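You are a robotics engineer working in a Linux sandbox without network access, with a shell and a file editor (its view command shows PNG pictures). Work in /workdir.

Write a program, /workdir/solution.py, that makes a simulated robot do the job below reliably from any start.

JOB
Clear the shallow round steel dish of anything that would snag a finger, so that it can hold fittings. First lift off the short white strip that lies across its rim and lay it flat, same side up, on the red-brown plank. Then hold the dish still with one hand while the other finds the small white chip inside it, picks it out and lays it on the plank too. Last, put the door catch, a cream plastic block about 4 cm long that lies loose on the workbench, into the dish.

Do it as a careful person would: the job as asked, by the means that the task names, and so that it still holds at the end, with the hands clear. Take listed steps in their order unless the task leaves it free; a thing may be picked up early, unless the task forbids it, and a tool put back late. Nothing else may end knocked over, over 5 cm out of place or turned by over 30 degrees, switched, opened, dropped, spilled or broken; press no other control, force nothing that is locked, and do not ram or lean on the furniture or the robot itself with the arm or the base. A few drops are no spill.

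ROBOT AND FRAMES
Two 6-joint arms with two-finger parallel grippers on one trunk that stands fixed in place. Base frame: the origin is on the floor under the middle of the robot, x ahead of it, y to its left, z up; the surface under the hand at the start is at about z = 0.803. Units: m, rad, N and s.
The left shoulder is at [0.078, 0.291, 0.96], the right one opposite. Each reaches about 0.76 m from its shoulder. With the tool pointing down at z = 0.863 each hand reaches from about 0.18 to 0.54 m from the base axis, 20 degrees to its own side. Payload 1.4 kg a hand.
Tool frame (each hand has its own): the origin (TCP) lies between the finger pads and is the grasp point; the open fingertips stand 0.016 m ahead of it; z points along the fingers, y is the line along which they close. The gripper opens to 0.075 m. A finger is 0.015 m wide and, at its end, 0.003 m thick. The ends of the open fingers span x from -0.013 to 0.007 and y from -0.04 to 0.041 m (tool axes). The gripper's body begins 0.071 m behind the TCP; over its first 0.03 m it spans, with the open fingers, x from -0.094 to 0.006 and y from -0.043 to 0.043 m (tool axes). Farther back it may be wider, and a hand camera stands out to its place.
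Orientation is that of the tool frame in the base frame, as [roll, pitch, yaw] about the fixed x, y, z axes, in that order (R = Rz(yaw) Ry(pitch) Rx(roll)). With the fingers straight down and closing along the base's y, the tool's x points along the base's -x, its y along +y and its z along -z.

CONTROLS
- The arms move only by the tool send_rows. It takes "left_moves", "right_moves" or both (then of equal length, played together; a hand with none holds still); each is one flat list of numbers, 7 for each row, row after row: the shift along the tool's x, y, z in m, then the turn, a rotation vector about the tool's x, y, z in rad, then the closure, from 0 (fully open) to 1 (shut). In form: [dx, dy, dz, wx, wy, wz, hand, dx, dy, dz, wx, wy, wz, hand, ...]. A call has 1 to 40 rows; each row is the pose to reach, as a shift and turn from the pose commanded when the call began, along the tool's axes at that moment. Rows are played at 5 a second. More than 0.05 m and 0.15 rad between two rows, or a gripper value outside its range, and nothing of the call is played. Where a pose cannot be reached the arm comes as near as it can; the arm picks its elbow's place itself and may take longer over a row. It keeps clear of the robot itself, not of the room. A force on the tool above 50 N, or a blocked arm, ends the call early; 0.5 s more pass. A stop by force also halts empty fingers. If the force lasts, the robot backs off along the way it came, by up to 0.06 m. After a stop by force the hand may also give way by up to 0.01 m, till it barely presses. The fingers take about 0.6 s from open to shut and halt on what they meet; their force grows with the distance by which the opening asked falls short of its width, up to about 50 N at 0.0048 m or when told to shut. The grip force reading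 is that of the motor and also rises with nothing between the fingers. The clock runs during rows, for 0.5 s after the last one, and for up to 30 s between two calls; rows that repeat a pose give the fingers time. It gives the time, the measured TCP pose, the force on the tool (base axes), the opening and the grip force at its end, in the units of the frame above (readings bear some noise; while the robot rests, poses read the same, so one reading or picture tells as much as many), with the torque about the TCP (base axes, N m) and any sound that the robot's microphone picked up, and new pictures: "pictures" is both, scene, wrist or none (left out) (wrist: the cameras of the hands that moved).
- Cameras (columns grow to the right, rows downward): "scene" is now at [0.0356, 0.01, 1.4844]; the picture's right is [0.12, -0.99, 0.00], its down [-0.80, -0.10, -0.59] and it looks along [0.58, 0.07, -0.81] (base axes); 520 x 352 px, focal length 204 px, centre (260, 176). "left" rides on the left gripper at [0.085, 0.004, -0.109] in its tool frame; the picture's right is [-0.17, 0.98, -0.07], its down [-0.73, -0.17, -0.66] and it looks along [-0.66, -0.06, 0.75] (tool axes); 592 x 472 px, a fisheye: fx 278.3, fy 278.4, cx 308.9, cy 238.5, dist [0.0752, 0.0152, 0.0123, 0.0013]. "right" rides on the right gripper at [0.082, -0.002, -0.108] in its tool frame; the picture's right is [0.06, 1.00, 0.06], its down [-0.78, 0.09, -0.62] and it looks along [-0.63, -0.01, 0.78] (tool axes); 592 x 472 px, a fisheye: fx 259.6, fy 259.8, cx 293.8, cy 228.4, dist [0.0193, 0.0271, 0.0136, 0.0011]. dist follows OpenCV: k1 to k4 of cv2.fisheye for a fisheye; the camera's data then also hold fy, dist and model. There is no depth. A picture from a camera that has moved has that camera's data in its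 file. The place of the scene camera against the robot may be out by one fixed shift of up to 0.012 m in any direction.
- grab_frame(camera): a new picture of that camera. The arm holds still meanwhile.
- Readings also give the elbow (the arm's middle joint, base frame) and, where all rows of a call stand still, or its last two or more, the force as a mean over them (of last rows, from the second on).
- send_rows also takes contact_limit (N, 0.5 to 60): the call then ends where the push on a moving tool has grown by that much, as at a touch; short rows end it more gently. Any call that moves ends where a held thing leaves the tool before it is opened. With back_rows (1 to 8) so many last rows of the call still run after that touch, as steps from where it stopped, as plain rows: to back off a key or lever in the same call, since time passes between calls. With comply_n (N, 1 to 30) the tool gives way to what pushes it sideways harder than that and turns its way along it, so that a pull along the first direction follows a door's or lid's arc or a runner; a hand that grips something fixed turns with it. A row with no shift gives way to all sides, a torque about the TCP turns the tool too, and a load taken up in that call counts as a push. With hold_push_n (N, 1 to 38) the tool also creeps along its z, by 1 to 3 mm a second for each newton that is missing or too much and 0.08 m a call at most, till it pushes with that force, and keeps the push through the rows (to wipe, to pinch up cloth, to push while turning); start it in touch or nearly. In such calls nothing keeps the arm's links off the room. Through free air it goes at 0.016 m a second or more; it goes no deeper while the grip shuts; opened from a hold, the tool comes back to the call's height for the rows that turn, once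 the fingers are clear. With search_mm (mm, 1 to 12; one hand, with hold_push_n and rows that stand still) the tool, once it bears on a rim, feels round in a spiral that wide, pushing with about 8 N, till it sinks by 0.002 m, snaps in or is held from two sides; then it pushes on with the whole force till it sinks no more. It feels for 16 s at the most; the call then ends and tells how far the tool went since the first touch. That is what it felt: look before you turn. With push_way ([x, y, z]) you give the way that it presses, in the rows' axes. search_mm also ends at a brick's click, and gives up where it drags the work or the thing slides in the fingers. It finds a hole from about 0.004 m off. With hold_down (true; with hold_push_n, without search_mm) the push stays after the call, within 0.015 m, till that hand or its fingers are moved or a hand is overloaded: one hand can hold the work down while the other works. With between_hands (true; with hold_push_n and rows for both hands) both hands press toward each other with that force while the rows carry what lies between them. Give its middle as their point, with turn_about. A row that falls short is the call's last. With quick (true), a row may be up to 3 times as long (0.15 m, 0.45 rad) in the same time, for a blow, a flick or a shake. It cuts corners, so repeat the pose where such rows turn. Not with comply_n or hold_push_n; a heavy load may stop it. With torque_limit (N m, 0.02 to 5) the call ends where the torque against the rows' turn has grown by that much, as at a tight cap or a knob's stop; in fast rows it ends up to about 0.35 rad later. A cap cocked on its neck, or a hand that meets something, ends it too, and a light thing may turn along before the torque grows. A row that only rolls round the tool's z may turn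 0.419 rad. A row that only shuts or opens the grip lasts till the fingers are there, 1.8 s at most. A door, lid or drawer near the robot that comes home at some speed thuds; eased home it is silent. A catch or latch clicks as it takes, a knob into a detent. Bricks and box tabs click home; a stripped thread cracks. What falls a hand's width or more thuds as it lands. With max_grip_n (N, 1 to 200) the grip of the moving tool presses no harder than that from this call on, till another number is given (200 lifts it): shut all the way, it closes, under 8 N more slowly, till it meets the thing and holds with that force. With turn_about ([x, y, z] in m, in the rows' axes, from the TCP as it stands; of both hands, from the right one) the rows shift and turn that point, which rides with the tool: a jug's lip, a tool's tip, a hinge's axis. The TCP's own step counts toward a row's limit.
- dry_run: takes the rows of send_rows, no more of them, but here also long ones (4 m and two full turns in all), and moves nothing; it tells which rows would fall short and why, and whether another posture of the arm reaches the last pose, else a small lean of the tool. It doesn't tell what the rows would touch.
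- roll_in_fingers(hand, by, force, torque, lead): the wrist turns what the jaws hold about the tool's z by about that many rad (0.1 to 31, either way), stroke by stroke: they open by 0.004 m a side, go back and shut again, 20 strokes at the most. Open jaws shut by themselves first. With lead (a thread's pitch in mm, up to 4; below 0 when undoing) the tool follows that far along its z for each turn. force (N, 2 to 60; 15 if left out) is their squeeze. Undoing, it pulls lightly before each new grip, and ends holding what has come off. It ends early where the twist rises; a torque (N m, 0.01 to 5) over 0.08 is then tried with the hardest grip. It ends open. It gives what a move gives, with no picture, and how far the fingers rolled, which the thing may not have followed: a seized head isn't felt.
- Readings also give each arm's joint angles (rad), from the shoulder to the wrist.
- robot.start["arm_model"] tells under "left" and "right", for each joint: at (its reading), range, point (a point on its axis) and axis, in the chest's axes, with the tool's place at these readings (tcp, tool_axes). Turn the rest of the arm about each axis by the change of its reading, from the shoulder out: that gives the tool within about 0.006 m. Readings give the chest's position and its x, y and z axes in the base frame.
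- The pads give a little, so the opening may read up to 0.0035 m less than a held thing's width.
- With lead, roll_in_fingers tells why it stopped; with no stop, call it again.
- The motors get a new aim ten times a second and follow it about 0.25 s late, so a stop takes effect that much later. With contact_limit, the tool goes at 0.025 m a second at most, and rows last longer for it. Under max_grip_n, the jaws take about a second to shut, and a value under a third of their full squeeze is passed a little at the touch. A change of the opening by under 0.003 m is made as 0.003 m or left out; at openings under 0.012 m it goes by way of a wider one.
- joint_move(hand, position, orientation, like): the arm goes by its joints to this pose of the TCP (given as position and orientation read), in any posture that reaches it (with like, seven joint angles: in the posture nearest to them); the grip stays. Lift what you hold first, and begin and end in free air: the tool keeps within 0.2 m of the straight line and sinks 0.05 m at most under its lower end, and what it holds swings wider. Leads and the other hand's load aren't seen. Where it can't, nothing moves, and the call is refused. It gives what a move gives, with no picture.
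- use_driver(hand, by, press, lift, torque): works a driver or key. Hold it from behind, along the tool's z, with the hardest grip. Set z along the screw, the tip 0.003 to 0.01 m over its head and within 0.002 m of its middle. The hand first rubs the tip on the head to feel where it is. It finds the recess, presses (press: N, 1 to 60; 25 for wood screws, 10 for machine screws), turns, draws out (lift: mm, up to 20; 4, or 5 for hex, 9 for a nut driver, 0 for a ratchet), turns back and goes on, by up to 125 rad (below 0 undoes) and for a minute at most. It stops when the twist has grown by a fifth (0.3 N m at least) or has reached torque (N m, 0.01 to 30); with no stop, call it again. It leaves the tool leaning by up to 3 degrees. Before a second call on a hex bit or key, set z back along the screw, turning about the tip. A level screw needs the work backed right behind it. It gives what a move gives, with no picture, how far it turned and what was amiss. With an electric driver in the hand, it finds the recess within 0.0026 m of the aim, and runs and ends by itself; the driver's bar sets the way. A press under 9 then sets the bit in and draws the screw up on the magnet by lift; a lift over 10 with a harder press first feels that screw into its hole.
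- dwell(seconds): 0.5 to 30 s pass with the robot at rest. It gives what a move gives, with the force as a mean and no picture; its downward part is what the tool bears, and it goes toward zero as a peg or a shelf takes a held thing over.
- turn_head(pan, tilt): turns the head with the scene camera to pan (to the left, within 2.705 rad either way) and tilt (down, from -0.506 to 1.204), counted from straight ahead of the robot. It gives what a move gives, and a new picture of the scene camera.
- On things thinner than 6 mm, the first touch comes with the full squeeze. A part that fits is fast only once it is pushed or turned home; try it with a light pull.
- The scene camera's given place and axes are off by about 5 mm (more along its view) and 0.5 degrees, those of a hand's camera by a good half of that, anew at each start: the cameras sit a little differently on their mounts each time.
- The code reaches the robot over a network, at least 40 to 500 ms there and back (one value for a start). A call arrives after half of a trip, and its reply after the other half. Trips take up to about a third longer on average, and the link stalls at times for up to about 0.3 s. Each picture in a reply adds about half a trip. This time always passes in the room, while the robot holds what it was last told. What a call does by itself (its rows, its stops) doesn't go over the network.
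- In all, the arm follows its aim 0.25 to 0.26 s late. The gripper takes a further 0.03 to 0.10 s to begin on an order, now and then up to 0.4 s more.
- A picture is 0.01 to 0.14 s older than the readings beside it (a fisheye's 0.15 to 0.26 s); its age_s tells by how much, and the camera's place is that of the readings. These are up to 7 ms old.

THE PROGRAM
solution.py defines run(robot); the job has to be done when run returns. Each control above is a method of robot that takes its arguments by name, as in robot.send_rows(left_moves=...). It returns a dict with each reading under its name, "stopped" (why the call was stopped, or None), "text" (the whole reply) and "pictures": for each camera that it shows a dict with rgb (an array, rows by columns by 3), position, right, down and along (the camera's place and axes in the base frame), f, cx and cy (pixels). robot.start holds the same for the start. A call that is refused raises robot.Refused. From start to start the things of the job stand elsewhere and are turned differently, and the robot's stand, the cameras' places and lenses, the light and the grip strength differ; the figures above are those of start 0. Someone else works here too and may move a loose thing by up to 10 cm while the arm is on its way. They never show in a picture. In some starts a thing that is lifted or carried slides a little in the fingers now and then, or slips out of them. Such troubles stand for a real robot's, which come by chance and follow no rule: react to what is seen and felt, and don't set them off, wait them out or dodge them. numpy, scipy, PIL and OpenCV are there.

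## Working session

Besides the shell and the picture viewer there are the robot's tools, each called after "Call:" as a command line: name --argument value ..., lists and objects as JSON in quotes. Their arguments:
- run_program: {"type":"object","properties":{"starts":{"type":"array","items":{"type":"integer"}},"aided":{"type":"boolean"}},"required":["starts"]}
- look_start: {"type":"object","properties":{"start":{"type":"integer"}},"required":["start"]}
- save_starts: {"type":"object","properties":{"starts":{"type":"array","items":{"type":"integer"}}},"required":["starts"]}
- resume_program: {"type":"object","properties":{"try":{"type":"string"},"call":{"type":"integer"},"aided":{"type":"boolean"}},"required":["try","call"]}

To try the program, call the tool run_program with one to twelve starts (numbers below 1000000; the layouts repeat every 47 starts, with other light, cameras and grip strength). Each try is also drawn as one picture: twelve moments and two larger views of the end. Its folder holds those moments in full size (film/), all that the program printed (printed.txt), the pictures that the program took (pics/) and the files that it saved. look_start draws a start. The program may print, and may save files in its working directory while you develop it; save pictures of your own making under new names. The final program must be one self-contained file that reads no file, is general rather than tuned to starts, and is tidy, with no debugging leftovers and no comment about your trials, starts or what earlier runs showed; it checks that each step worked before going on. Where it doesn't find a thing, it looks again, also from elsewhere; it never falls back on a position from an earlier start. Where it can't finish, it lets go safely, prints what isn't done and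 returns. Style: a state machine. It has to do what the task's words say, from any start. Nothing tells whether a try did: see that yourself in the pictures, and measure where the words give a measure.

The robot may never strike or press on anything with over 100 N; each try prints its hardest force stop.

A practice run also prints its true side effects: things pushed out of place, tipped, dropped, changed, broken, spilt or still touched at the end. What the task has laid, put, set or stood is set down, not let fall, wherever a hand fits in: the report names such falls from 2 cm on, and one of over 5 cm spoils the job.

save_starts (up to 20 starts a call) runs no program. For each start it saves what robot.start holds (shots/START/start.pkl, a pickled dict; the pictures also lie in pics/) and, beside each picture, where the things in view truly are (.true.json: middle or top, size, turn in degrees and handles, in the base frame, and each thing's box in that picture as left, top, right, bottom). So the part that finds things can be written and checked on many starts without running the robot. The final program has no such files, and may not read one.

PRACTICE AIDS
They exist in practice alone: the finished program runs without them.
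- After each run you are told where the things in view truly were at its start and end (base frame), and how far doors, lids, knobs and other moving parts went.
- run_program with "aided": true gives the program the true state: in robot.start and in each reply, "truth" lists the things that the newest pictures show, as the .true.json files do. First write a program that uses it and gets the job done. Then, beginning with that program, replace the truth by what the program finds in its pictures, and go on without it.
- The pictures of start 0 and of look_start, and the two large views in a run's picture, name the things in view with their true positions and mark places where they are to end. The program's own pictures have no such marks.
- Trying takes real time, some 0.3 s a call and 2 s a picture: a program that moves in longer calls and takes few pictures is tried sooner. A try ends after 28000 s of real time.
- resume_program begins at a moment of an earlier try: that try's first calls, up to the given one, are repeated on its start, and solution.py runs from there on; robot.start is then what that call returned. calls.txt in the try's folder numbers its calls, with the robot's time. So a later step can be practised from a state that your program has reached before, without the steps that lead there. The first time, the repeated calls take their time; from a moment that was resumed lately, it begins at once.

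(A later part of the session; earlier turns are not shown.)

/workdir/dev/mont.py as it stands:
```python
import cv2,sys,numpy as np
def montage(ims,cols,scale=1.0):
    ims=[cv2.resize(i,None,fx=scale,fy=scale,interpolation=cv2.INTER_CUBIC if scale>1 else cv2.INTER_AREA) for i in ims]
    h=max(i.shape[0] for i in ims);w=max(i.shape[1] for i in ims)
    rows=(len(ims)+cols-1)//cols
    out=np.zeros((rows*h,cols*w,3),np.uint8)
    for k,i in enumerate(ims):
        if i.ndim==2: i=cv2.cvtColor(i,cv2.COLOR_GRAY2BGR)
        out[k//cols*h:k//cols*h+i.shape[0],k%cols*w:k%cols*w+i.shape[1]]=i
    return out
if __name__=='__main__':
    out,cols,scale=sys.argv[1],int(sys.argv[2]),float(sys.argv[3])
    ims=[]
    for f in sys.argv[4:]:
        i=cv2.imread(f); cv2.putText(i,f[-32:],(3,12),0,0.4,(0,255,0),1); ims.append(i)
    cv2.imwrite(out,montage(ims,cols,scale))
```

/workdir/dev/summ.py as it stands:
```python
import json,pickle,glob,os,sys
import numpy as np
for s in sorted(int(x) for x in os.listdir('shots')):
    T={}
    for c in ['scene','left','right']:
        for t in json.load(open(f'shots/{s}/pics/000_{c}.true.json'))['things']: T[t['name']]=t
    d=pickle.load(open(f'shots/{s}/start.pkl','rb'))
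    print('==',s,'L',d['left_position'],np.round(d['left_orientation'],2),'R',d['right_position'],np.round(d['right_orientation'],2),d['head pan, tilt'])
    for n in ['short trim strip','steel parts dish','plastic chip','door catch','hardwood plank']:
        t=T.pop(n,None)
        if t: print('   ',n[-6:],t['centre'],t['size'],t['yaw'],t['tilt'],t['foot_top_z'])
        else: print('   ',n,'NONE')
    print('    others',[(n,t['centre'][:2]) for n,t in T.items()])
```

```bash
cd /workdir && cat parts/30_things.py parts/40_motion.py dev/lib.py dev/exp_base.py
```

```text
# ------------------------------------------------------------------ things

class Thing:
    """Something that lies level, found by the step in one colour cue along its outline.

    foot is its underside's height above the bench; cue weighs the logarithms of red, green and
    blue; contrast is the step that counts in full; slack is how far off a searched outline may be.
    """

    def __init__(self, name, size, cue, contrast, slack):
        self.name, self.usual, self.size = name, np.array(size), np.array(size)
        self.cue, self.contrast, self.slack = np.array(cue, np.float32), contrast, slack
        self.xy, self.yaw, self.foot, self.inside = None, 0.0, 0.0, None

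    def at(self, xy, yaw=None, foot=None, inside=None):
        moved = copy.copy(self)
        moved.xy, moved.inside = np.array(xy[:2], float), inside
        moved.yaw = self.yaw if yaw is None else yaw
        moved.foot = self.foot if foot is None else foot
        return moved

    @property
    def top(self):
        return self.foot + self.size[2]

    def local(self, points):
        """Level coordinates along and across the thing."""
        return (points[..., :2] - self.xy) @ turn([0, 0, self.yaw])[:2, :2]


class Block(Thing):
    PER_SIDE = 10

    def yaws(self):
        period = np.pi / 2 if self.usual[0] == self.usual[1] else np.pi
        return np.linspace(0, period, int(period * self.size[0] / 2 / self.slack) + 1, endpoint=False)

    def outline(self, camera=None):
        """Points (z above the bench), outward normals, and the normals' share in length and width."""
        along = np.tile(np.linspace(-0.75, 0.75, self.PER_SIDE), 4)[:, None]
        normals = np.repeat([(1.0, 0), (0, 1), (-1, 0), (0, -1)], self.PER_SIDE, 0)
        axes = turn([0, 0, self.yaw])[:2, :2]
        points = (normals + along * normals[:, ::-1]) * self.size[:2] / 2 @ axes.T + self.xy
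        points, outward = at_height(points, self.top), at_height(normals @ axes.T, 0.0)
        if camera is not None and self.size[2] > 0.01:
            points[np.sum((camera - points) * outward, -1) > 0, 2] = self.foot
        return points, outward, np.abs(normals)

    def outline_height(self):
        return self.top if self.size[2] < 0.01 else self.top - self.size[2] / 2

    def resize(self, change):
        self.size = self.size + np.append(change, 0)

    def distance(self, points):
        """Distance from points (z above the bench) to the block."""
        beyond = np.concatenate([np.abs(self.local(points)) - self.size[:2] / 2,
                                 points[..., 2:] - self.top], -1)
        return np.linalg.norm(np.maximum(beyond, 0), axis=-1) + np.minimum(beyond.max(-1), 0)

    def margin(self, points):
        """How far inside the block's outline points lie."""
        return np.min(self.size[:2] / 2 - np.abs(self.local(points)), -1)

    def body(self):
        """Points on the long edges (z above the bench)."""
        local = np.stack(combinations(np.linspace(-0.5, 0.5, 7), (-0.5, 0.5), (0, 1)), -1) * self.size
        return local @ turn([0, 0, self.yaw]).T + at_height(self.xy, self.foot)


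class Dish(Thing):
    FLOOR = 0.004
    FLOOR_SHARE = 0.66

    @property
    def radius(self):
        return self.size[0] / 2

    def yaws(self):
        return [0.0]

    def outline(self, camera=None):
        outward = heading(np.linspace(0, 2 * np.pi, 48, endpoint=False))
        return at_height(self.xy, self.top) + outward * self.radius, outward, np.tile([1.0, 0], (48, 1))

    def outline_height(self):
        return self.top

    def resize(self, change):
        self.size = self.size * (1 + change[0] / self.size[0])

    def distance(self, points):
        """Distance from points (z above the bench) to the dish's wall."""
        foot = np.array([self.FLOOR_SHARE * self.radius, self.foot + 0.002])
        wall = np.array([self.radius - 0.0015, self.top - 0.0015]) - foot
        offset = np.stack([np.linalg.norm(points[..., :2] - self.xy, axis=-1), points[..., 2]], -1) - foot
        along = np.clip(offset @ wall / (wall @ wall), 0, 1)
        return np.linalg.norm(offset - along[..., None] * wall, axis=-1) - 0.0015

    def margin(self, points):
        return self.radius - np.linalg.norm(points[..., :2] - self.xy, axis=-1)


PLANK = Block("plank", (0.372, 0.093, 0.0177), (1, -1, 0), 0.08, 0.006)
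STRIP = Block("strip", (0.176, 0.020, 0.006), (0, 0, 1), 0.15, 0.004)
CHIP = Block("chip", (0.018, 0.018, 0.003), (0.1, 0.4, 0.5), 0.10, 0.0012)
CATCH = Block("door catch", (0.040, 0.020, 0.022), (-0.6, 0, 1), 0.25, 0.005)
DISH = Dish("dish", (0.130, 0.130, 0.036), (-1, 0, 1), 0.20, 0.005)


def search(thing, views, bench_z, low, high, count=3):
    """The likeliest places of a thing between two corners, best first."""
    step = thing.slack / 1.5
    border = int((thing.size[0] * 0.71 + thing.slack) / step) + 2
    grid = Grid(np.subtract(low, border * step), np.add(high, border * step), step)
    rows, cols = np.array(grid.xy.shape[:2]) - 2 * border
    layers = []
    for view in views:
        logs, valid = grid.draw(view, bench_z + thing.outline_height())
        layers.append((blur(logs @ thing.cue, 0.7) / thing.contrast, valid))
    best, best_yaw = np.full((rows, cols), -np.inf), np.zeros((rows, cols))
    for yaw in thing.yaws():
        points, outward, _ = thing.at((0, 0), yaw).outline()
        score = np.zeros((rows, cols), np.float32)
        for point, normal in zip(points[:, :2], outward[:, :2] * thing.slack):
            inner, outer = [np.s_[r:r + rows, c:c + cols] for r, c in
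                            np.round(np.array([point - normal, point + normal]) / step).astype(int) + border]
            for cue, valid in layers:
                score += np.clip(cue[inner] - cue[outer], -0.5, 1.5) * (valid[inner] & valid[outer])
        best_yaw[score > best] = yaw
        best = np.maximum(best, score)
    found = []
    for _ in range(count):
        cell = np.array(np.unravel_index(best.argmax(), best.shape))
        found.append(thing.at(grid.place(cell + border), best_yaw[tuple(cell)], inside=thing.inside))
        cv2.circle(best, cell[::-1].tolist(), int(0.7 * thing.size[1] / step), -1e9, -1)
    return found


def edge_steps(thing, view, bench_z, reach):
    """For each outline point: where along its normal the cue steps down, how much, and if it is seen."""
    camera = view.position - bench_z * UP
    points, outward, _ = thing.outline(camera)
    rays = points - camera
    length = np.linalg.norm(rays, axis=1)
    grain = length / view.focal[0] / np.sqrt(1.001 - (np.sum(rays * outward, 1) / length) ** 2)
    half = np.clip(1.2 * grain, 0.4 * thing.slack, 0.3 * thing.size[1])[:, None]
    offsets = np.linspace(-reach, reach, 21)
    inner, outer = [points[:, None] + bench_z * UP + (offsets + sign * half)[..., None] * outward[:, None]
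                    for sign in (-1, 1)]
    steps = (sample(view.logs, view.project(inner)) - sample(view.logs, view.project(outer))) @ thing.cue
    seen = view.sees(inner[:, 10]) & view.sees(outer[:, 10]) & (grain < 0.35 * thing.size[1])
    seen &= rays[:, 2] < -0.15 * length
    if thing.inside is not None:
        over_rim = points + rays * ((thing.inside.top - points[:, 2]) / rays[:, 2])[:, None]
        seen &= thing.inside.margin(over_rim) > 0.004
    pick = np.argmax(steps * np.exp(-0.5 * (offsets / reach) ** 2), 1)
    strength = np.clip(steps[np.arange(len(pick)), pick] / thing.contrast, 0, 1)
    return offsets[pick], strength, seen, grain


def fit(thing, views, bench_z):
    """Move and size a thing so that its outline lies on the edges in the views."""
    thing = copy.copy(thing)
    for reach in np.array([2.5, 2, 1.5, 1, 0.7]) * thing.slack:
        slopes, gaps, weights = [], [], []
        for view in views:
            offset, strength, seen, grain = edge_steps(thing, view, bench_z, reach)
            points, outward, share = thing.outline()
            spin = np.cross(points - at_height(thing.xy, 0), outward)[:, 2]
            slopes.append(np.column_stack([outward[:, :2], spin, share / 2]))
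            gaps.append(offset)
            weights.append(seen * strength ** 2 / (grain ** 2 + 0.0007 ** 2))
        slopes, gaps, weights = np.vstack(slopes), np.concatenate(gaps), np.concatenate(weights)
        stiffness = np.r_[0.004, 0.004, 0.008 / thing.size[0], 0.025 * thing.usual[:2]] ** -2
        usual = np.r_[0, 0, 0, thing.usual[:2] - thing.size[:2]]
        change = np.zeros(5)
        for tolerance in (2 * reach, 0.5 * reach, 0.25 * reach):
            weighted = slopes.T * weights / (1 + ((gaps - slopes @ change) / tolerance) ** 2) ** 2
            change = np.linalg.solve(weighted @ slopes + np.diag(stiffness), weighted @ gaps + stiffness * usual)
        thing.xy, thing.yaw = thing.xy + change[:2], thing.yaw + change[2]
        thing.resize(change[3:])
    return thing


def agreement(thing, views, bench_z):
    """How well the views bear out the outline (0 to 1), its worst quarter counting most; the share seen."""
    total, count = 0.0, 0
    for view in views:
        _, strength, seen, _ = edge_steps(thing, view, bench_z, 0.6 * thing.slack)
        total, count = total + strength ** 2 * seen, count + seen
    quarters = [part.sum() / number.sum() for part, number in zip(total.reshape(4, -1), count.reshape(4, -1))
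                if number.sum() >= 3]
    if not quarters:
        return 0.0, 0.0
    odd_size = max(np.abs(thing.size / thing.usual - 1).max() - 0.12, 0)
    return (np.mean(quarters) + min(quarters)) / 2 - 2 * odd_size, float(np.mean(count > 0))


def candidates(thing, views, bench_z, low, high, count=3):
    """Fitted places of a thing with their merit (0 to 1), best first."""
    rated = []
    for guess in search(thing, views, bench_z, low, high, count):
        fitted = fit(guess, views, bench_z)
        quality, seen = agreement(fitted, views, bench_z)
        rated.append((quality * min(1.0, seen / 0.7), fitted))
    return sorted(rated, key=lambda entry: -entry[0])


# ------------------------------------------------------------------ motion

class Stopped(Exception):
    """A move ended before its last row."""


class Arm:
    """Moves one arm to true poses, allowing for its calibration and the friction of its joints."""

    FRICTION = np.array([2.7, 10.5, 6.5, 4.4, 6.0, 5.0]) / 1000
    END_MARGIN = np.array([0.03, 0.03, 0.1, 0.02, 0.03, 0.03])

    def __init__(self, rig, hand):
        self.rig, self.hand = rig, hand
        self.model = rig.calibration.arms[hand]
        self.low, self.high = self.model.low + self.END_MARGIN, self.model.high - self.END_MARGIN
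        self.joints = self.command = self.model.read(rig.reply, hand)
        self.swing, self.play, self.trim, self.lead = 0.0, np.zeros(6), np.zeros(6), np.zeros(6)
        self.closure = 0.0

    def update(self, reply):
        joints = self.model.read(reply, self.hand)
        self.swing = np.clip(self.swing + (joints[0] - self.joints[0]) / 0.0013, -1, 1)
        if np.abs(joints - self.joints)[4:].max() > 0.1:
            self.play = np.zeros(6)
        self.joints = joints

    def forget_command(self):
        self.command, self.trim, self.lead = self.joints, np.zeros(6), np.zeros(6)

    @property
    def opening(self):
        return self.rig.reply[self.hand + "_grip_width"]

    def load(self, joints):
        """What bends the joints: gravity, and for the first one the way that it last swung."""
        return np.append(self.swing, self.model.gravity_torque(joints)[1:])

    def error(self, joints):
        return self.rig.calibration.joint_error(self.hand, self.load(joints)) + self.play

    def chain(self):
        return self.model.chain(self.joints + self.error(self.joints))

    def pose(self):
        return self.chain()[:2]

    def reaches(self, positions, tools):
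        joints = self.model.inverse(positions, tools) - self.error(self.joints)
        return np.all((joints > self.low + self.END_MARGIN) & (joints < self.high - self.END_MARGIN), -1)

    def motor_angles(self, position, tool, near):
        error = self.error(near)
        seed = self.model.inverse(position[None], tool[None])[0]
        return self.model.solve(position, tool, seed, self.low + error, self.high + error) - error

    def way_to(self, position, tool, step):
        """Poses from here to there, round the arm's base and through the range of its wrist."""
        base = at_height(self.model.points[0], 0)

        def coordinates(point, axes):
            bearing = self.model.bearing_to(point)
            yaw, tilt, lean = tool_angles(axes)
            return np.array([bearing, flat_distance(point, base), point[2], wrap(yaw - bearing), tilt, lean])

        start, end = coordinates(*self.pose()), coordinates(position, tool)
        change = end - start
        travel = np.linalg.norm([change[0] * max(start[1], end[1]), change[1], change[2]])
        turning = np.linalg.norm([change[0] + change[3], change[4], change[5]])
        count = int(max(travel / step, turning / min(0.1, 6 * step)) * 1.25) + 2
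        share = np.linspace(0, 1, count + 1)[1:]
        share -= 0.25 * np.sin(2 * np.pi * share) / (2 * np.pi)
        bearing, radius, z, yaw, tilt, lean = (start + np.outer(share, change)).T
        return base + heading(bearing) * radius[:, None] + np.outer(z, UP), tool_axes(bearing + yaw, tilt, lean)

    def move(self, position, tool, step=0.03, opening=None):
        """Go to a pose; each joint's command leads it by its friction."""
        joints, commands = self.joints, []
        for pose in zip(*self.way_to(position, tool, step)):
            aim = self.motor_angles(*pose, joints)
            self.lead = np.clip(self.lead + 4 * (aim - joints), -self.FRICTION, self.FRICTION)
            commands.append(aim + self.lead + self.trim)
            joints = aim
        if opening is not None:
            self.closure = self.closure_for(opening)
        self.send(commands + commands[-1:])

    def settle(self, position, tool, tolerance=0.001):
        """Correct in free air until the tool is at the pose."""
        for _ in range(5):
            here, axes = self.pose()
            off = np.linalg.norm((here - position) * [1, 1, 0.6])
            if off < tolerance and np.linalg.norm(turn_vector(tool @ axes.T)) < 0.8 * DEG:
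                break
            true = self.joints + self.error(self.joints)
            gap = self.model.solve(position, tool, true, true - 0.1, true + 0.1, 1e-4, 2) - true
            lead = np.clip(self.lead + 3 * gap, -self.FRICTION, self.FRICTION)
            pushing = np.abs(lead) >= self.FRICTION
            command = self.command + gap + lead - self.lead
            self.lead, self.trim = lead, np.clip(self.trim + 0.5 * gap * pushing, -0.015, 0.015)
            self.send([command] * 2)
        return np.linalg.norm(self.pose()[0] - position)

    @staticmethod
    def closure_for(opening):
        return 0.0 if opening >= FULL_OPENING else 1 - opening / 0.076

    def grip(self, opening, force=None):
        """Open or shut the fingers in place.  Returns the opening that they came to."""
        self.closure = self.closure_for(opening)
        self.send([self.command] * (7 if force else 3), **({"max_grip_n": force} if force else {}))
        return self.opening

    def send(self, commands, **options):
        fine, last = [], self.command
        for command in np.clip(commands, self.model.low + 0.005, self.model.high - 0.005):
            (here, axes), (there, tool) = self.model.pose(last), self.model.pose(command)
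            parts = max(np.linalg.norm(there - here) / 0.04, np.linalg.norm(turn_vector(tool @ axes.T)) / 0.12)
            fine.extend(np.linspace(last, command, int(parts) + 2)[1:])
            last = command
        for first in range(0, len(fine), 40):
            here, axes = self.model.pose(self.command)
            rows = [np.r_[(there - here) @ axes, turn_vector(axes.T @ tool), self.closure]
                    for there, tool in map(self.model.pose, fine[first:first + 40])]
            self.command = fine[first + len(rows) - 1]
            reply = self.rig.call("send_rows", **{self.hand + "_moves": np.ravel(rows).tolist()}, **options)
            if reply["stopped"] or "short by" in reply["text"]:
                self.forget_command()
                raise Stopped(reply["stopped"] or f"the {self.hand} arm fell short of a pose")


class Rig:
    """The robot with its calibration, its arms and its cameras."""

    def __init__(self, robot):
        self.robot, self.reply = robot, robot.start
        self.calibration = Calibration(robot.start)
        self.arms = {hand: Arm(self, hand) for hand in HANDS}

    @property
    def bench_z(self):
        return self.calibration.bench_z

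    def other(self, arm):
        return self.arms["left" if arm.hand == "right" else "right"]

    def call(self, control, **arguments):
        self.reply = getattr(self.robot, control)(**arguments)
        for arm in self.arms.values():
            arm.update(self.reply)
        return self.reply

    def picture(self, name, calibrate=True):
        view = View(name, self.robot.grab_frame(camera=name)["pictures"][name])
        if name in self.arms:
            arm = self.arms[name]
            view.joints, view.load, view.opening = arm.joints, arm.load(arm.joints), arm.opening
        self.calibration.place(view)
        for arm in self.arms.values():
            tcp, tool, joints, _ = arm.chain()
            if arm.hand == name:
                tcp, tool = view.tool_pose
            else:
                cube = np.stack(combinations(*[(-0.04, 0.04)] * 3), -1)
                for start, end in zip(joints[:3], joints[1:4]):
                    view.hide(np.vstack([start + cube, end + cube]), 2)
            rough = arm.hand == name and name not in self.calibration.fingertips
            for part in hand_parts(arm.opening):
                view.hide(part @ tool.T + tcp, 14 if rough else 4)
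        if calibrate:
            ties = self.calibration.add(view)
            if name in self.arms and ties > 60:
                self.arms[name].play = view.play
        return view


import os;os.environ['OMP_NUM_THREADS']=os.environ['OPENBLAS_NUM_THREADS']='1'
import glob,pickle,sys,time,json
sys.path.insert(0,'/workdir/dev')
for _f in sorted(glob.glob('/workdir/parts/*.py')): exec(compile(open(_f).read(),_f,'exec'))
from mont import montage
np.set_printoptions(precision=2,suppress=True,linewidth=180)
def mkview(cal,name,pic,r):
    v=View(name,pic)
    if name!='scene':
        K=cal.arms[name];v.joints=K.read(r,name);v.torque=K.gravity_torque(v.joints);v.opening=r[name+'_grip_width']
    cal.place(v)
    for h in HANDS:
        K=cal.arms[h];q=K.read(r,h);p,R=K.pose(q+cal.joint_error(h,K.gravity_torque(q)))
        for part in hand_parts(r[h+'_grip_width']): v.hide(part@R.T+p,8 if h==name else 3)
    return v
def truth_of(s):
    T={}
    for c in ['scene','left','right']:
        for t in json.load(open(f'/workdir/shots/{s}/pics/000_{c}.true.json'))['things']: T[t['name'].split()[-1]]=t
    return T
import pickle
LOG=[]
class Rec:
    def __init__(s,robot): s.r=robot; s.start=robot.start; s.Refused=robot.Refused; LOG.append(('start',{},robot.start)); s.last=robot.start
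    def __getattr__(s,n):
        f=getattr(s.r,n)
        def g(**k):
            r=f(**k); LOG.append((n,k,r))
            if 'left_position' in r: s.last=r
            return r
        return g
    def save(s): pickle.dump(LOG,open('log.pkl','wb'))
def notes(r): return [l for l in r['text'].split('\n') if not l.startswith(('left_','right_','chest','head','time')) and 'joints allow' not in l]
class Arm:
    def __init__(s,rb,h):
        s.rb=rb;s.h=h;s.p,s.R=s.meas();s.g=0.;s.K=Kin(rb.start,h)
    def meas(s): return np.array(s.rb.last[s.h+'_position']),rpy(s.rb.last[s.h+'_orientation'])
    def q(s): return np.array(s.rb.last[s.h+'_joint angles'])[J]
    def go(s,p,R=None,g=None,hold=1,step=0.03,line=False,**k):
        p=np.array(p,float)
        if R is None: R=s.R
        if g is not None: s.g=g
        q0,_=s.K.ik(s.p,s.R,s.q());q1,e=s.K.ik(p,R)
        if e>3e-4: print('unreachable',p); return
        d=s.R.T@(p-s.p);w=logrot(s.R.T@R)
        n=int(max(1,np.ceil(np.linalg.norm(d)/step),np.ceil(np.linalg.norm(w)/0.1),np.ceil(np.abs(q1-q0).max()/0.1)))
        if line: rows=[np.r_[d*min(i/n,1),w*min(i/n,1),s.g] for i in range(1,n+1+hold)]
        else:
            rows=[]
            for i in range(1,n+1+hold):
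                pp,RR=s.K.fk(q0+(q1-q0)*min(i/n,1))
                if i>=n: pp,RR=p,R
                rows.append(np.r_[s.R.T@(pp-s.p),logrot(s.R.T@RR),s.g])
        r=s.rb.send_rows(**{s.h+'_moves':[float(x) for x in np.ravel(rows)]},**k)
        pm,Rm=s.meas()
        nt=notes(r)
        if not nt: s.p,s.R=p,R
        elif 'as far along' in r['text']:
            u=(p-s.p)/np.linalg.norm(p-s.p); s.p=s.p+u*(u@(pm-s.p))
        else: s.p,s.R=pm,Rm
        r['cmd']=(s.h,p,R)
        print(len(LOG)-1,s.h,np.round(p,3),'err',np.round((pm-p)*1000,1),np.round(np.degrees(logrot(Rm@R.T)),1),'F',r[s.h+'_ft_force'],r.get(s.h+'_mean force',''),'w',r[s.h+'_grip_width'],[x[:60] for x in nt],r['time_s'])
        return r
```

View /workdir/start0/pics/000_scene.png

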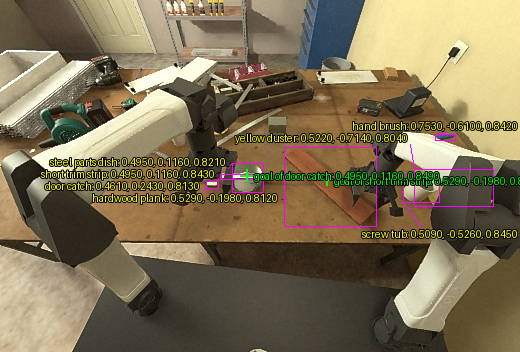

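```bash
cd /workdir && python dev/summ.py 2>&1 | head -50; ls runs/005_start1 runs/005_start1/pics | head -60; cat dev/exp2.py; cat shots/3/pics/000_scene.true.json | head -80
```

```text
== 0 L [0.2923, 0.1592, 1.031] [-3.13  0.    3.14] R [0.3976, -0.301, 0.8846] [3.14 0.   3.14] [0.122, 0.942]
     strip [0.495, 0.116, 0.843] [0.181, 0.021, 0.006] 96.0 0 [0.84, 0.846]
    s dish [0.495, 0.116, 0.821] [0.138, 0.134, 0.037] 96.0 0 [0.803, 0.84]
    c chip [0.497, 0.092, 0.808] [0.018, 0.018, 0.003] 96.0 0 [0.807, 0.81]
     catch [0.461, 0.243, 0.813] [0.021, 0.042, 0.021] -176.0 0 [0.803, 0.824]
     plank [0.529, -0.198, 0.812] [0.394, 0.089, 0.017] 44.0 0 [0.803, 0.82]
    others [('screw tub', [0.509, -0.526]), ('yellow duster', [0.522, -0.714]), ('hand brush', [0.753, -0.61])]
== 1 L [0.2475, 0.1178, 1.0254] [3.14 0.01 3.14] R [0.2857, -0.1704, 1.0255] [ 3.13 -0.   -3.14] [-0.098, 1.15]
     strip [0.489, -0.009, 0.837] [0.172, 0.02, 0.006] 94.0 0 [0.834, 0.84]
    s dish [0.489, -0.009, 0.817] [0.131, 0.128, 0.035] 94.0 0 [0.799, 0.834]
    c chip [0.491, -0.032, 0.805] [0.019, 0.019, 0.003] 94.0 0 [0.803, 0.806]
     catch [0.354, 0.211, 0.809] [0.019, 0.038, 0.021] -95.0 0 [0.799, 0.82]
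     plank [0.574, -0.303, 0.808] [0.387, 0.091, 0.017] -13.0 0 [0.799, 0.816]
    others []
== 2 L [0.3057, 0.298, 1.0286] [-3.14  0.    3.13] R [0.297, -0.259, 1.0281] [3.13 0.   3.14] [-0.675, 1.169]
     strip [0.422, -0.057, 0.84] [0.172, 0.02, 0.006] 89.0 0 [0.837, 0.843]
    s dish [0.423, -0.057, 0.819] [0.131, 0.127, 0.035] 89.0 0 [0.802, 0.837]
    c chip [0.422, -0.08, 0.807] [0.018, 0.018, 0.003] 89.0 0 [0.806, 0.809]
     catch [0.349, 0.066, 0.812] [0.019, 0.039, 0.021] 28.0 0 [0.802, 0.823]
     plank [0.387, -0.343, 0.811] [0.394, 0.094, 0.019] -71.0 0 [0.802, 0.821]
    others [('bottle cap', [0.665, 0.229]), ('refill bottle', [0.665, 0.229]), ('cordless blower', [0.576, 0.556])]
== 3 L [0.2606, 0.0849, 1.0272] [3.14 0.01 3.14] R [0.2746, -0.1885, 1.0268] [3.13 0.   3.14] [-0.552, 0.881]
     strip [0.458, -0.06, 0.839] [0.17, 0.019, 0.006] 84.0 0 [0.836, 0.841]
    s dish [0.458, -0.06, 0.818] [0.13, 0.126, 0.035] 84.0 0 [0.801, 0.836]
    c chip [0.455, -0.083, 0.806] [0.017, 0.017, 0.003] 84.0 0 [0.805, 0.808]
     catch [0.457, 0.127, 0.813] [0.02, 0.04, 0.024] -32.0 0 [0.801, 0.825]
     plank [0.393, -0.356, 0.81] [0.362, 0.089, 0.017] 96.0 0 [0.801, 0.819]
    others []
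== 4 L [0.2481, 0.1143, 1.0266] [-3.13  0.    3.14] R [0.2472, -0.1188, 1.0261] [-3.14  0.01 -3.14] [-0.194, 1.161]
     strip [0.511, -0.005, 0.838] [0.184, 0.021, 0.006] 96.0 0 [0.835, 0.841]
    s dish [0.511, -0.005, 0.816] [0.14, 0.136, 0.037] 96.0 0 [0.798, 0.835]
    c chip [0.514, -0.03, 0.803] [0.018, 0.018, 0.003] 96.0 0 [0.802, 0.805]
     catch [0.374, 0.253, 0.809] [0.019, 0.038, 0.023] 84.0 0 [0.798, 0.821]
     plank [0.565, -0.296, 0.806] [0.367, 0.088, 0.017] -62.0 0 [0.798, 0.814]
    others []
== 5 L [0.3994, 0.2992, 0.8851] [3.14 0.01 3.13] R [0.3951, -0.2993, 0.8844] [-3.14 -0.01 -3.13] [-0.356, 1.077]
     strip [0.511, 0.03, 0.847] [0.17, 0.019, 0.006] 86.0 0 [0.844, 0.849]
    s dish [0.511, 0.03, 0.826] [0.129, 0.126, 0.035] 86.0 0 [0.809, 0.844]
    c chip [0.509, 0.007, 0.814] [0.017, 0.017, 0.003] 86.0 0 [0.813, 0.816]
     catch [0.441, 0.264, 0.82] [0.02, 0.039, 0.023] -73.0 0 [0.809, 0.832]
     plank [0.404, -0.246, 0.818] [0.382, 0.099, 0.017] 100.0 0 [0.809, 0.826]
    others [('screw tub', [0.435, -0.598]), ('refill bottle', [0.736, 0.307]), ('bottle cap', [0.736, 0.307])]
== 6 L [0.3101, 0.2987, 1.0305] [-3.14  0.02  3.13] R [0.3181, -0.2337, 1.0313] [3.14 0.   3.14] [-0.616, 1.201]
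     strip [0.433, -0.053, 0.843] [0.171, 0.02, 0.006] 88.0 0 [0.84, 0.846]
    s dish [0.433, -0.053, 0.823] [0.13, 0.127, 0.035] 88.0 0 [0.805, 0.84]
    c chip [0.432, -0.076, 0.811] [0.018, 0.018, 0.003] 88.0 0 [0.809, 0.812]
     catch [0.343, 0.132, 0.817] [0.02, 0.04, 0.023] 100.0 0 [0.805, 0.828]
     plank [0.417, -0.356, 0.814] [0.378, 0.095, 0.018] 92.0 0 [0.805, 0.823]
    others [('bottle cap', [0.662, 0.263]), ('refill bottle', [0.662, 0.263]), ('battery release button', [0.666, 0.537]), ('blower trigger', [0.59, 0.637]), ('large battery pack', [0.671, 0.53])]
== 7 L [0.2542, 0.4688, 1.0196] [ 3.13  0.   -3.14] R [0.2535, -0.1048, 1.0207] [-3.13  0.   -3.14] [-0.408, 1.068]
runs/005_start1:
ba.pkl
cal.pkl
calls.txt
film
film.png
log.pkl
pics
play.pkl
printed.txt
solution.py

runs/005_start1/pics:
000_left.json
000_left.png
000_right.json
000_right.png
000_scene.json
000_scene.png
006_scene.json
006_scene.png
007_right.json
007_right.png
008_right.json
008_right.png
009_right.json
009_right.png
011_right.json
011_right.png
012_right.json
012_right.png
014_right.json
014_right.png
015_right.json
015_right.png
017_right.json
017_right.png
018_right.json
018_right.png
019_right.json
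019_right.png
021_right.json
021_right.png
022_right.json
022_right.png
023_right.json
023_right.png
025_right.json
025_right.png
027_right.json
027_right.png
029_right.json
029_right.png
033_right.json
033_right.png
034_right.json
034_right.png
039_left.json
039_left.png
040_left.json
def run(robot):
    rb=Rec(robot)
    try: main(rb)
    finally: rb.save(); print(' '*2500)
def main(rb):
    L=Arm(rb,'left');R=Arm(rb,'right');D=np.radians
    L.go([L.p[0],L.p[1],1.0],line=True);R.go([R.p[0],R.p[1],1.0],line=True)
    L.go([0.17,0.5,1.0],tool_rot(D(55)));r=R.go([0.17,-0.5,1.0],tool_rot(D(-55)))
    T=rb.turn_head(pan=0.,tilt=1.0)['truth'];T=T['things'] if isinstance(T,dict) else T
    T={t['name'].split()[-1]:t for t in T};d=np.array(T['dish']['centre']);z0=T['dish']['foot_top_z'][0]
    rb.start['truth']=list(T.values())
    for A,sg in ((R,-1),(L,1)):
        for x,y,z,yaw,t,sd in [(0.35,0.3,1.0,0,0,0),(0.35,0.3,0.9,0,0,0),(0.45,0.3,0.93,0,0,0),(0.45,0.15,0.93,0,0,0),(0.45,0.15,0.93,90,0,0),(0.45,0.05,0.96,30,15,0),(0.48,-0.05,0.95,40,30,0),(0.55,-0.05,0.92,35,40,0),(0.35,0.1,0.92,30,-10,0),(0.35,0.1,0.95,-40,0,0),(0.35,0.1,0.95,0,0,-20),(0.35,0.1,0.95,0,0,0)]:
            A.go([x,sg*y,z],tool_rot(D(-sg*yaw),D(t),D(sg*sd)),hold=2,pictures='wrist')
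        for g in (0.5,1.0):
            A.go(A.p,g=g,hold=3,pictures='wrist')
        for k,(x,y,yaw,t) in enumerate([(0.33,-0.02,30,0),(d[0]-0.02,d[1]+0.11,30,40)]):
            r=A.go([x,y,0.93],tool_rot(D(-sg*yaw),D(t)))
            if r is None: continue
            r=A.go([x,y,0.86],line=True,hold=2,pictures='wrist')
            r=A.go([x,y,z0+0.005],step=0.006,hold=2,pictures='wrist',line=True)
            A.go([x,y,0.93],hold=0,line=True)
        A.go([0.2,sg*0.5,1.0],tool_rot(D(sg*45)),g=0.)
{"time_s": 0.0, "things": [{"name": "short trim strip", "centre": [0.458, -0.06, 0.839], "size": [0.17, 0.019, 0.006], "yaw": 84.0, "tilt": 0, "foot_top_z": [0.836, 0.841], "box": [161, 206, 219, 234]}, {"name": "hardwood plank", "centre": [0.393, -0.356, 0.81], "size": [0.362, 0.089, 0.017], "yaw": 96.0, "tilt": 0, "foot_top_z": [0.801, 0.819], "box": [232, 162, 333, 239]}, {"name": "steel parts dish", "centre": [0.458, -0.06, 0.818], "size": [0.13, 0.126, 0.035], "yaw": 84.0, "tilt": 0, "foot_top_z": [0.801, 0.836], "box": [169, 202, 213, 240]}, {"name": "plastic chip", "centre": [0.455, -0.083, 0.806], "size": [0.017, 0.017, 0.003], "yaw": 84.0, "tilt": 0, "foot_top_z": [0.805, 0.808], "box": [197, 219, 204, 225]}, {"name": "door catch", "centre": [0.457, 0.127, 0.813], "size": [0.02, 0.04, 0.024], "yaw": -32.0, "tilt": 0, "foot_top_z": [0.801, 0.825]}]}
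```

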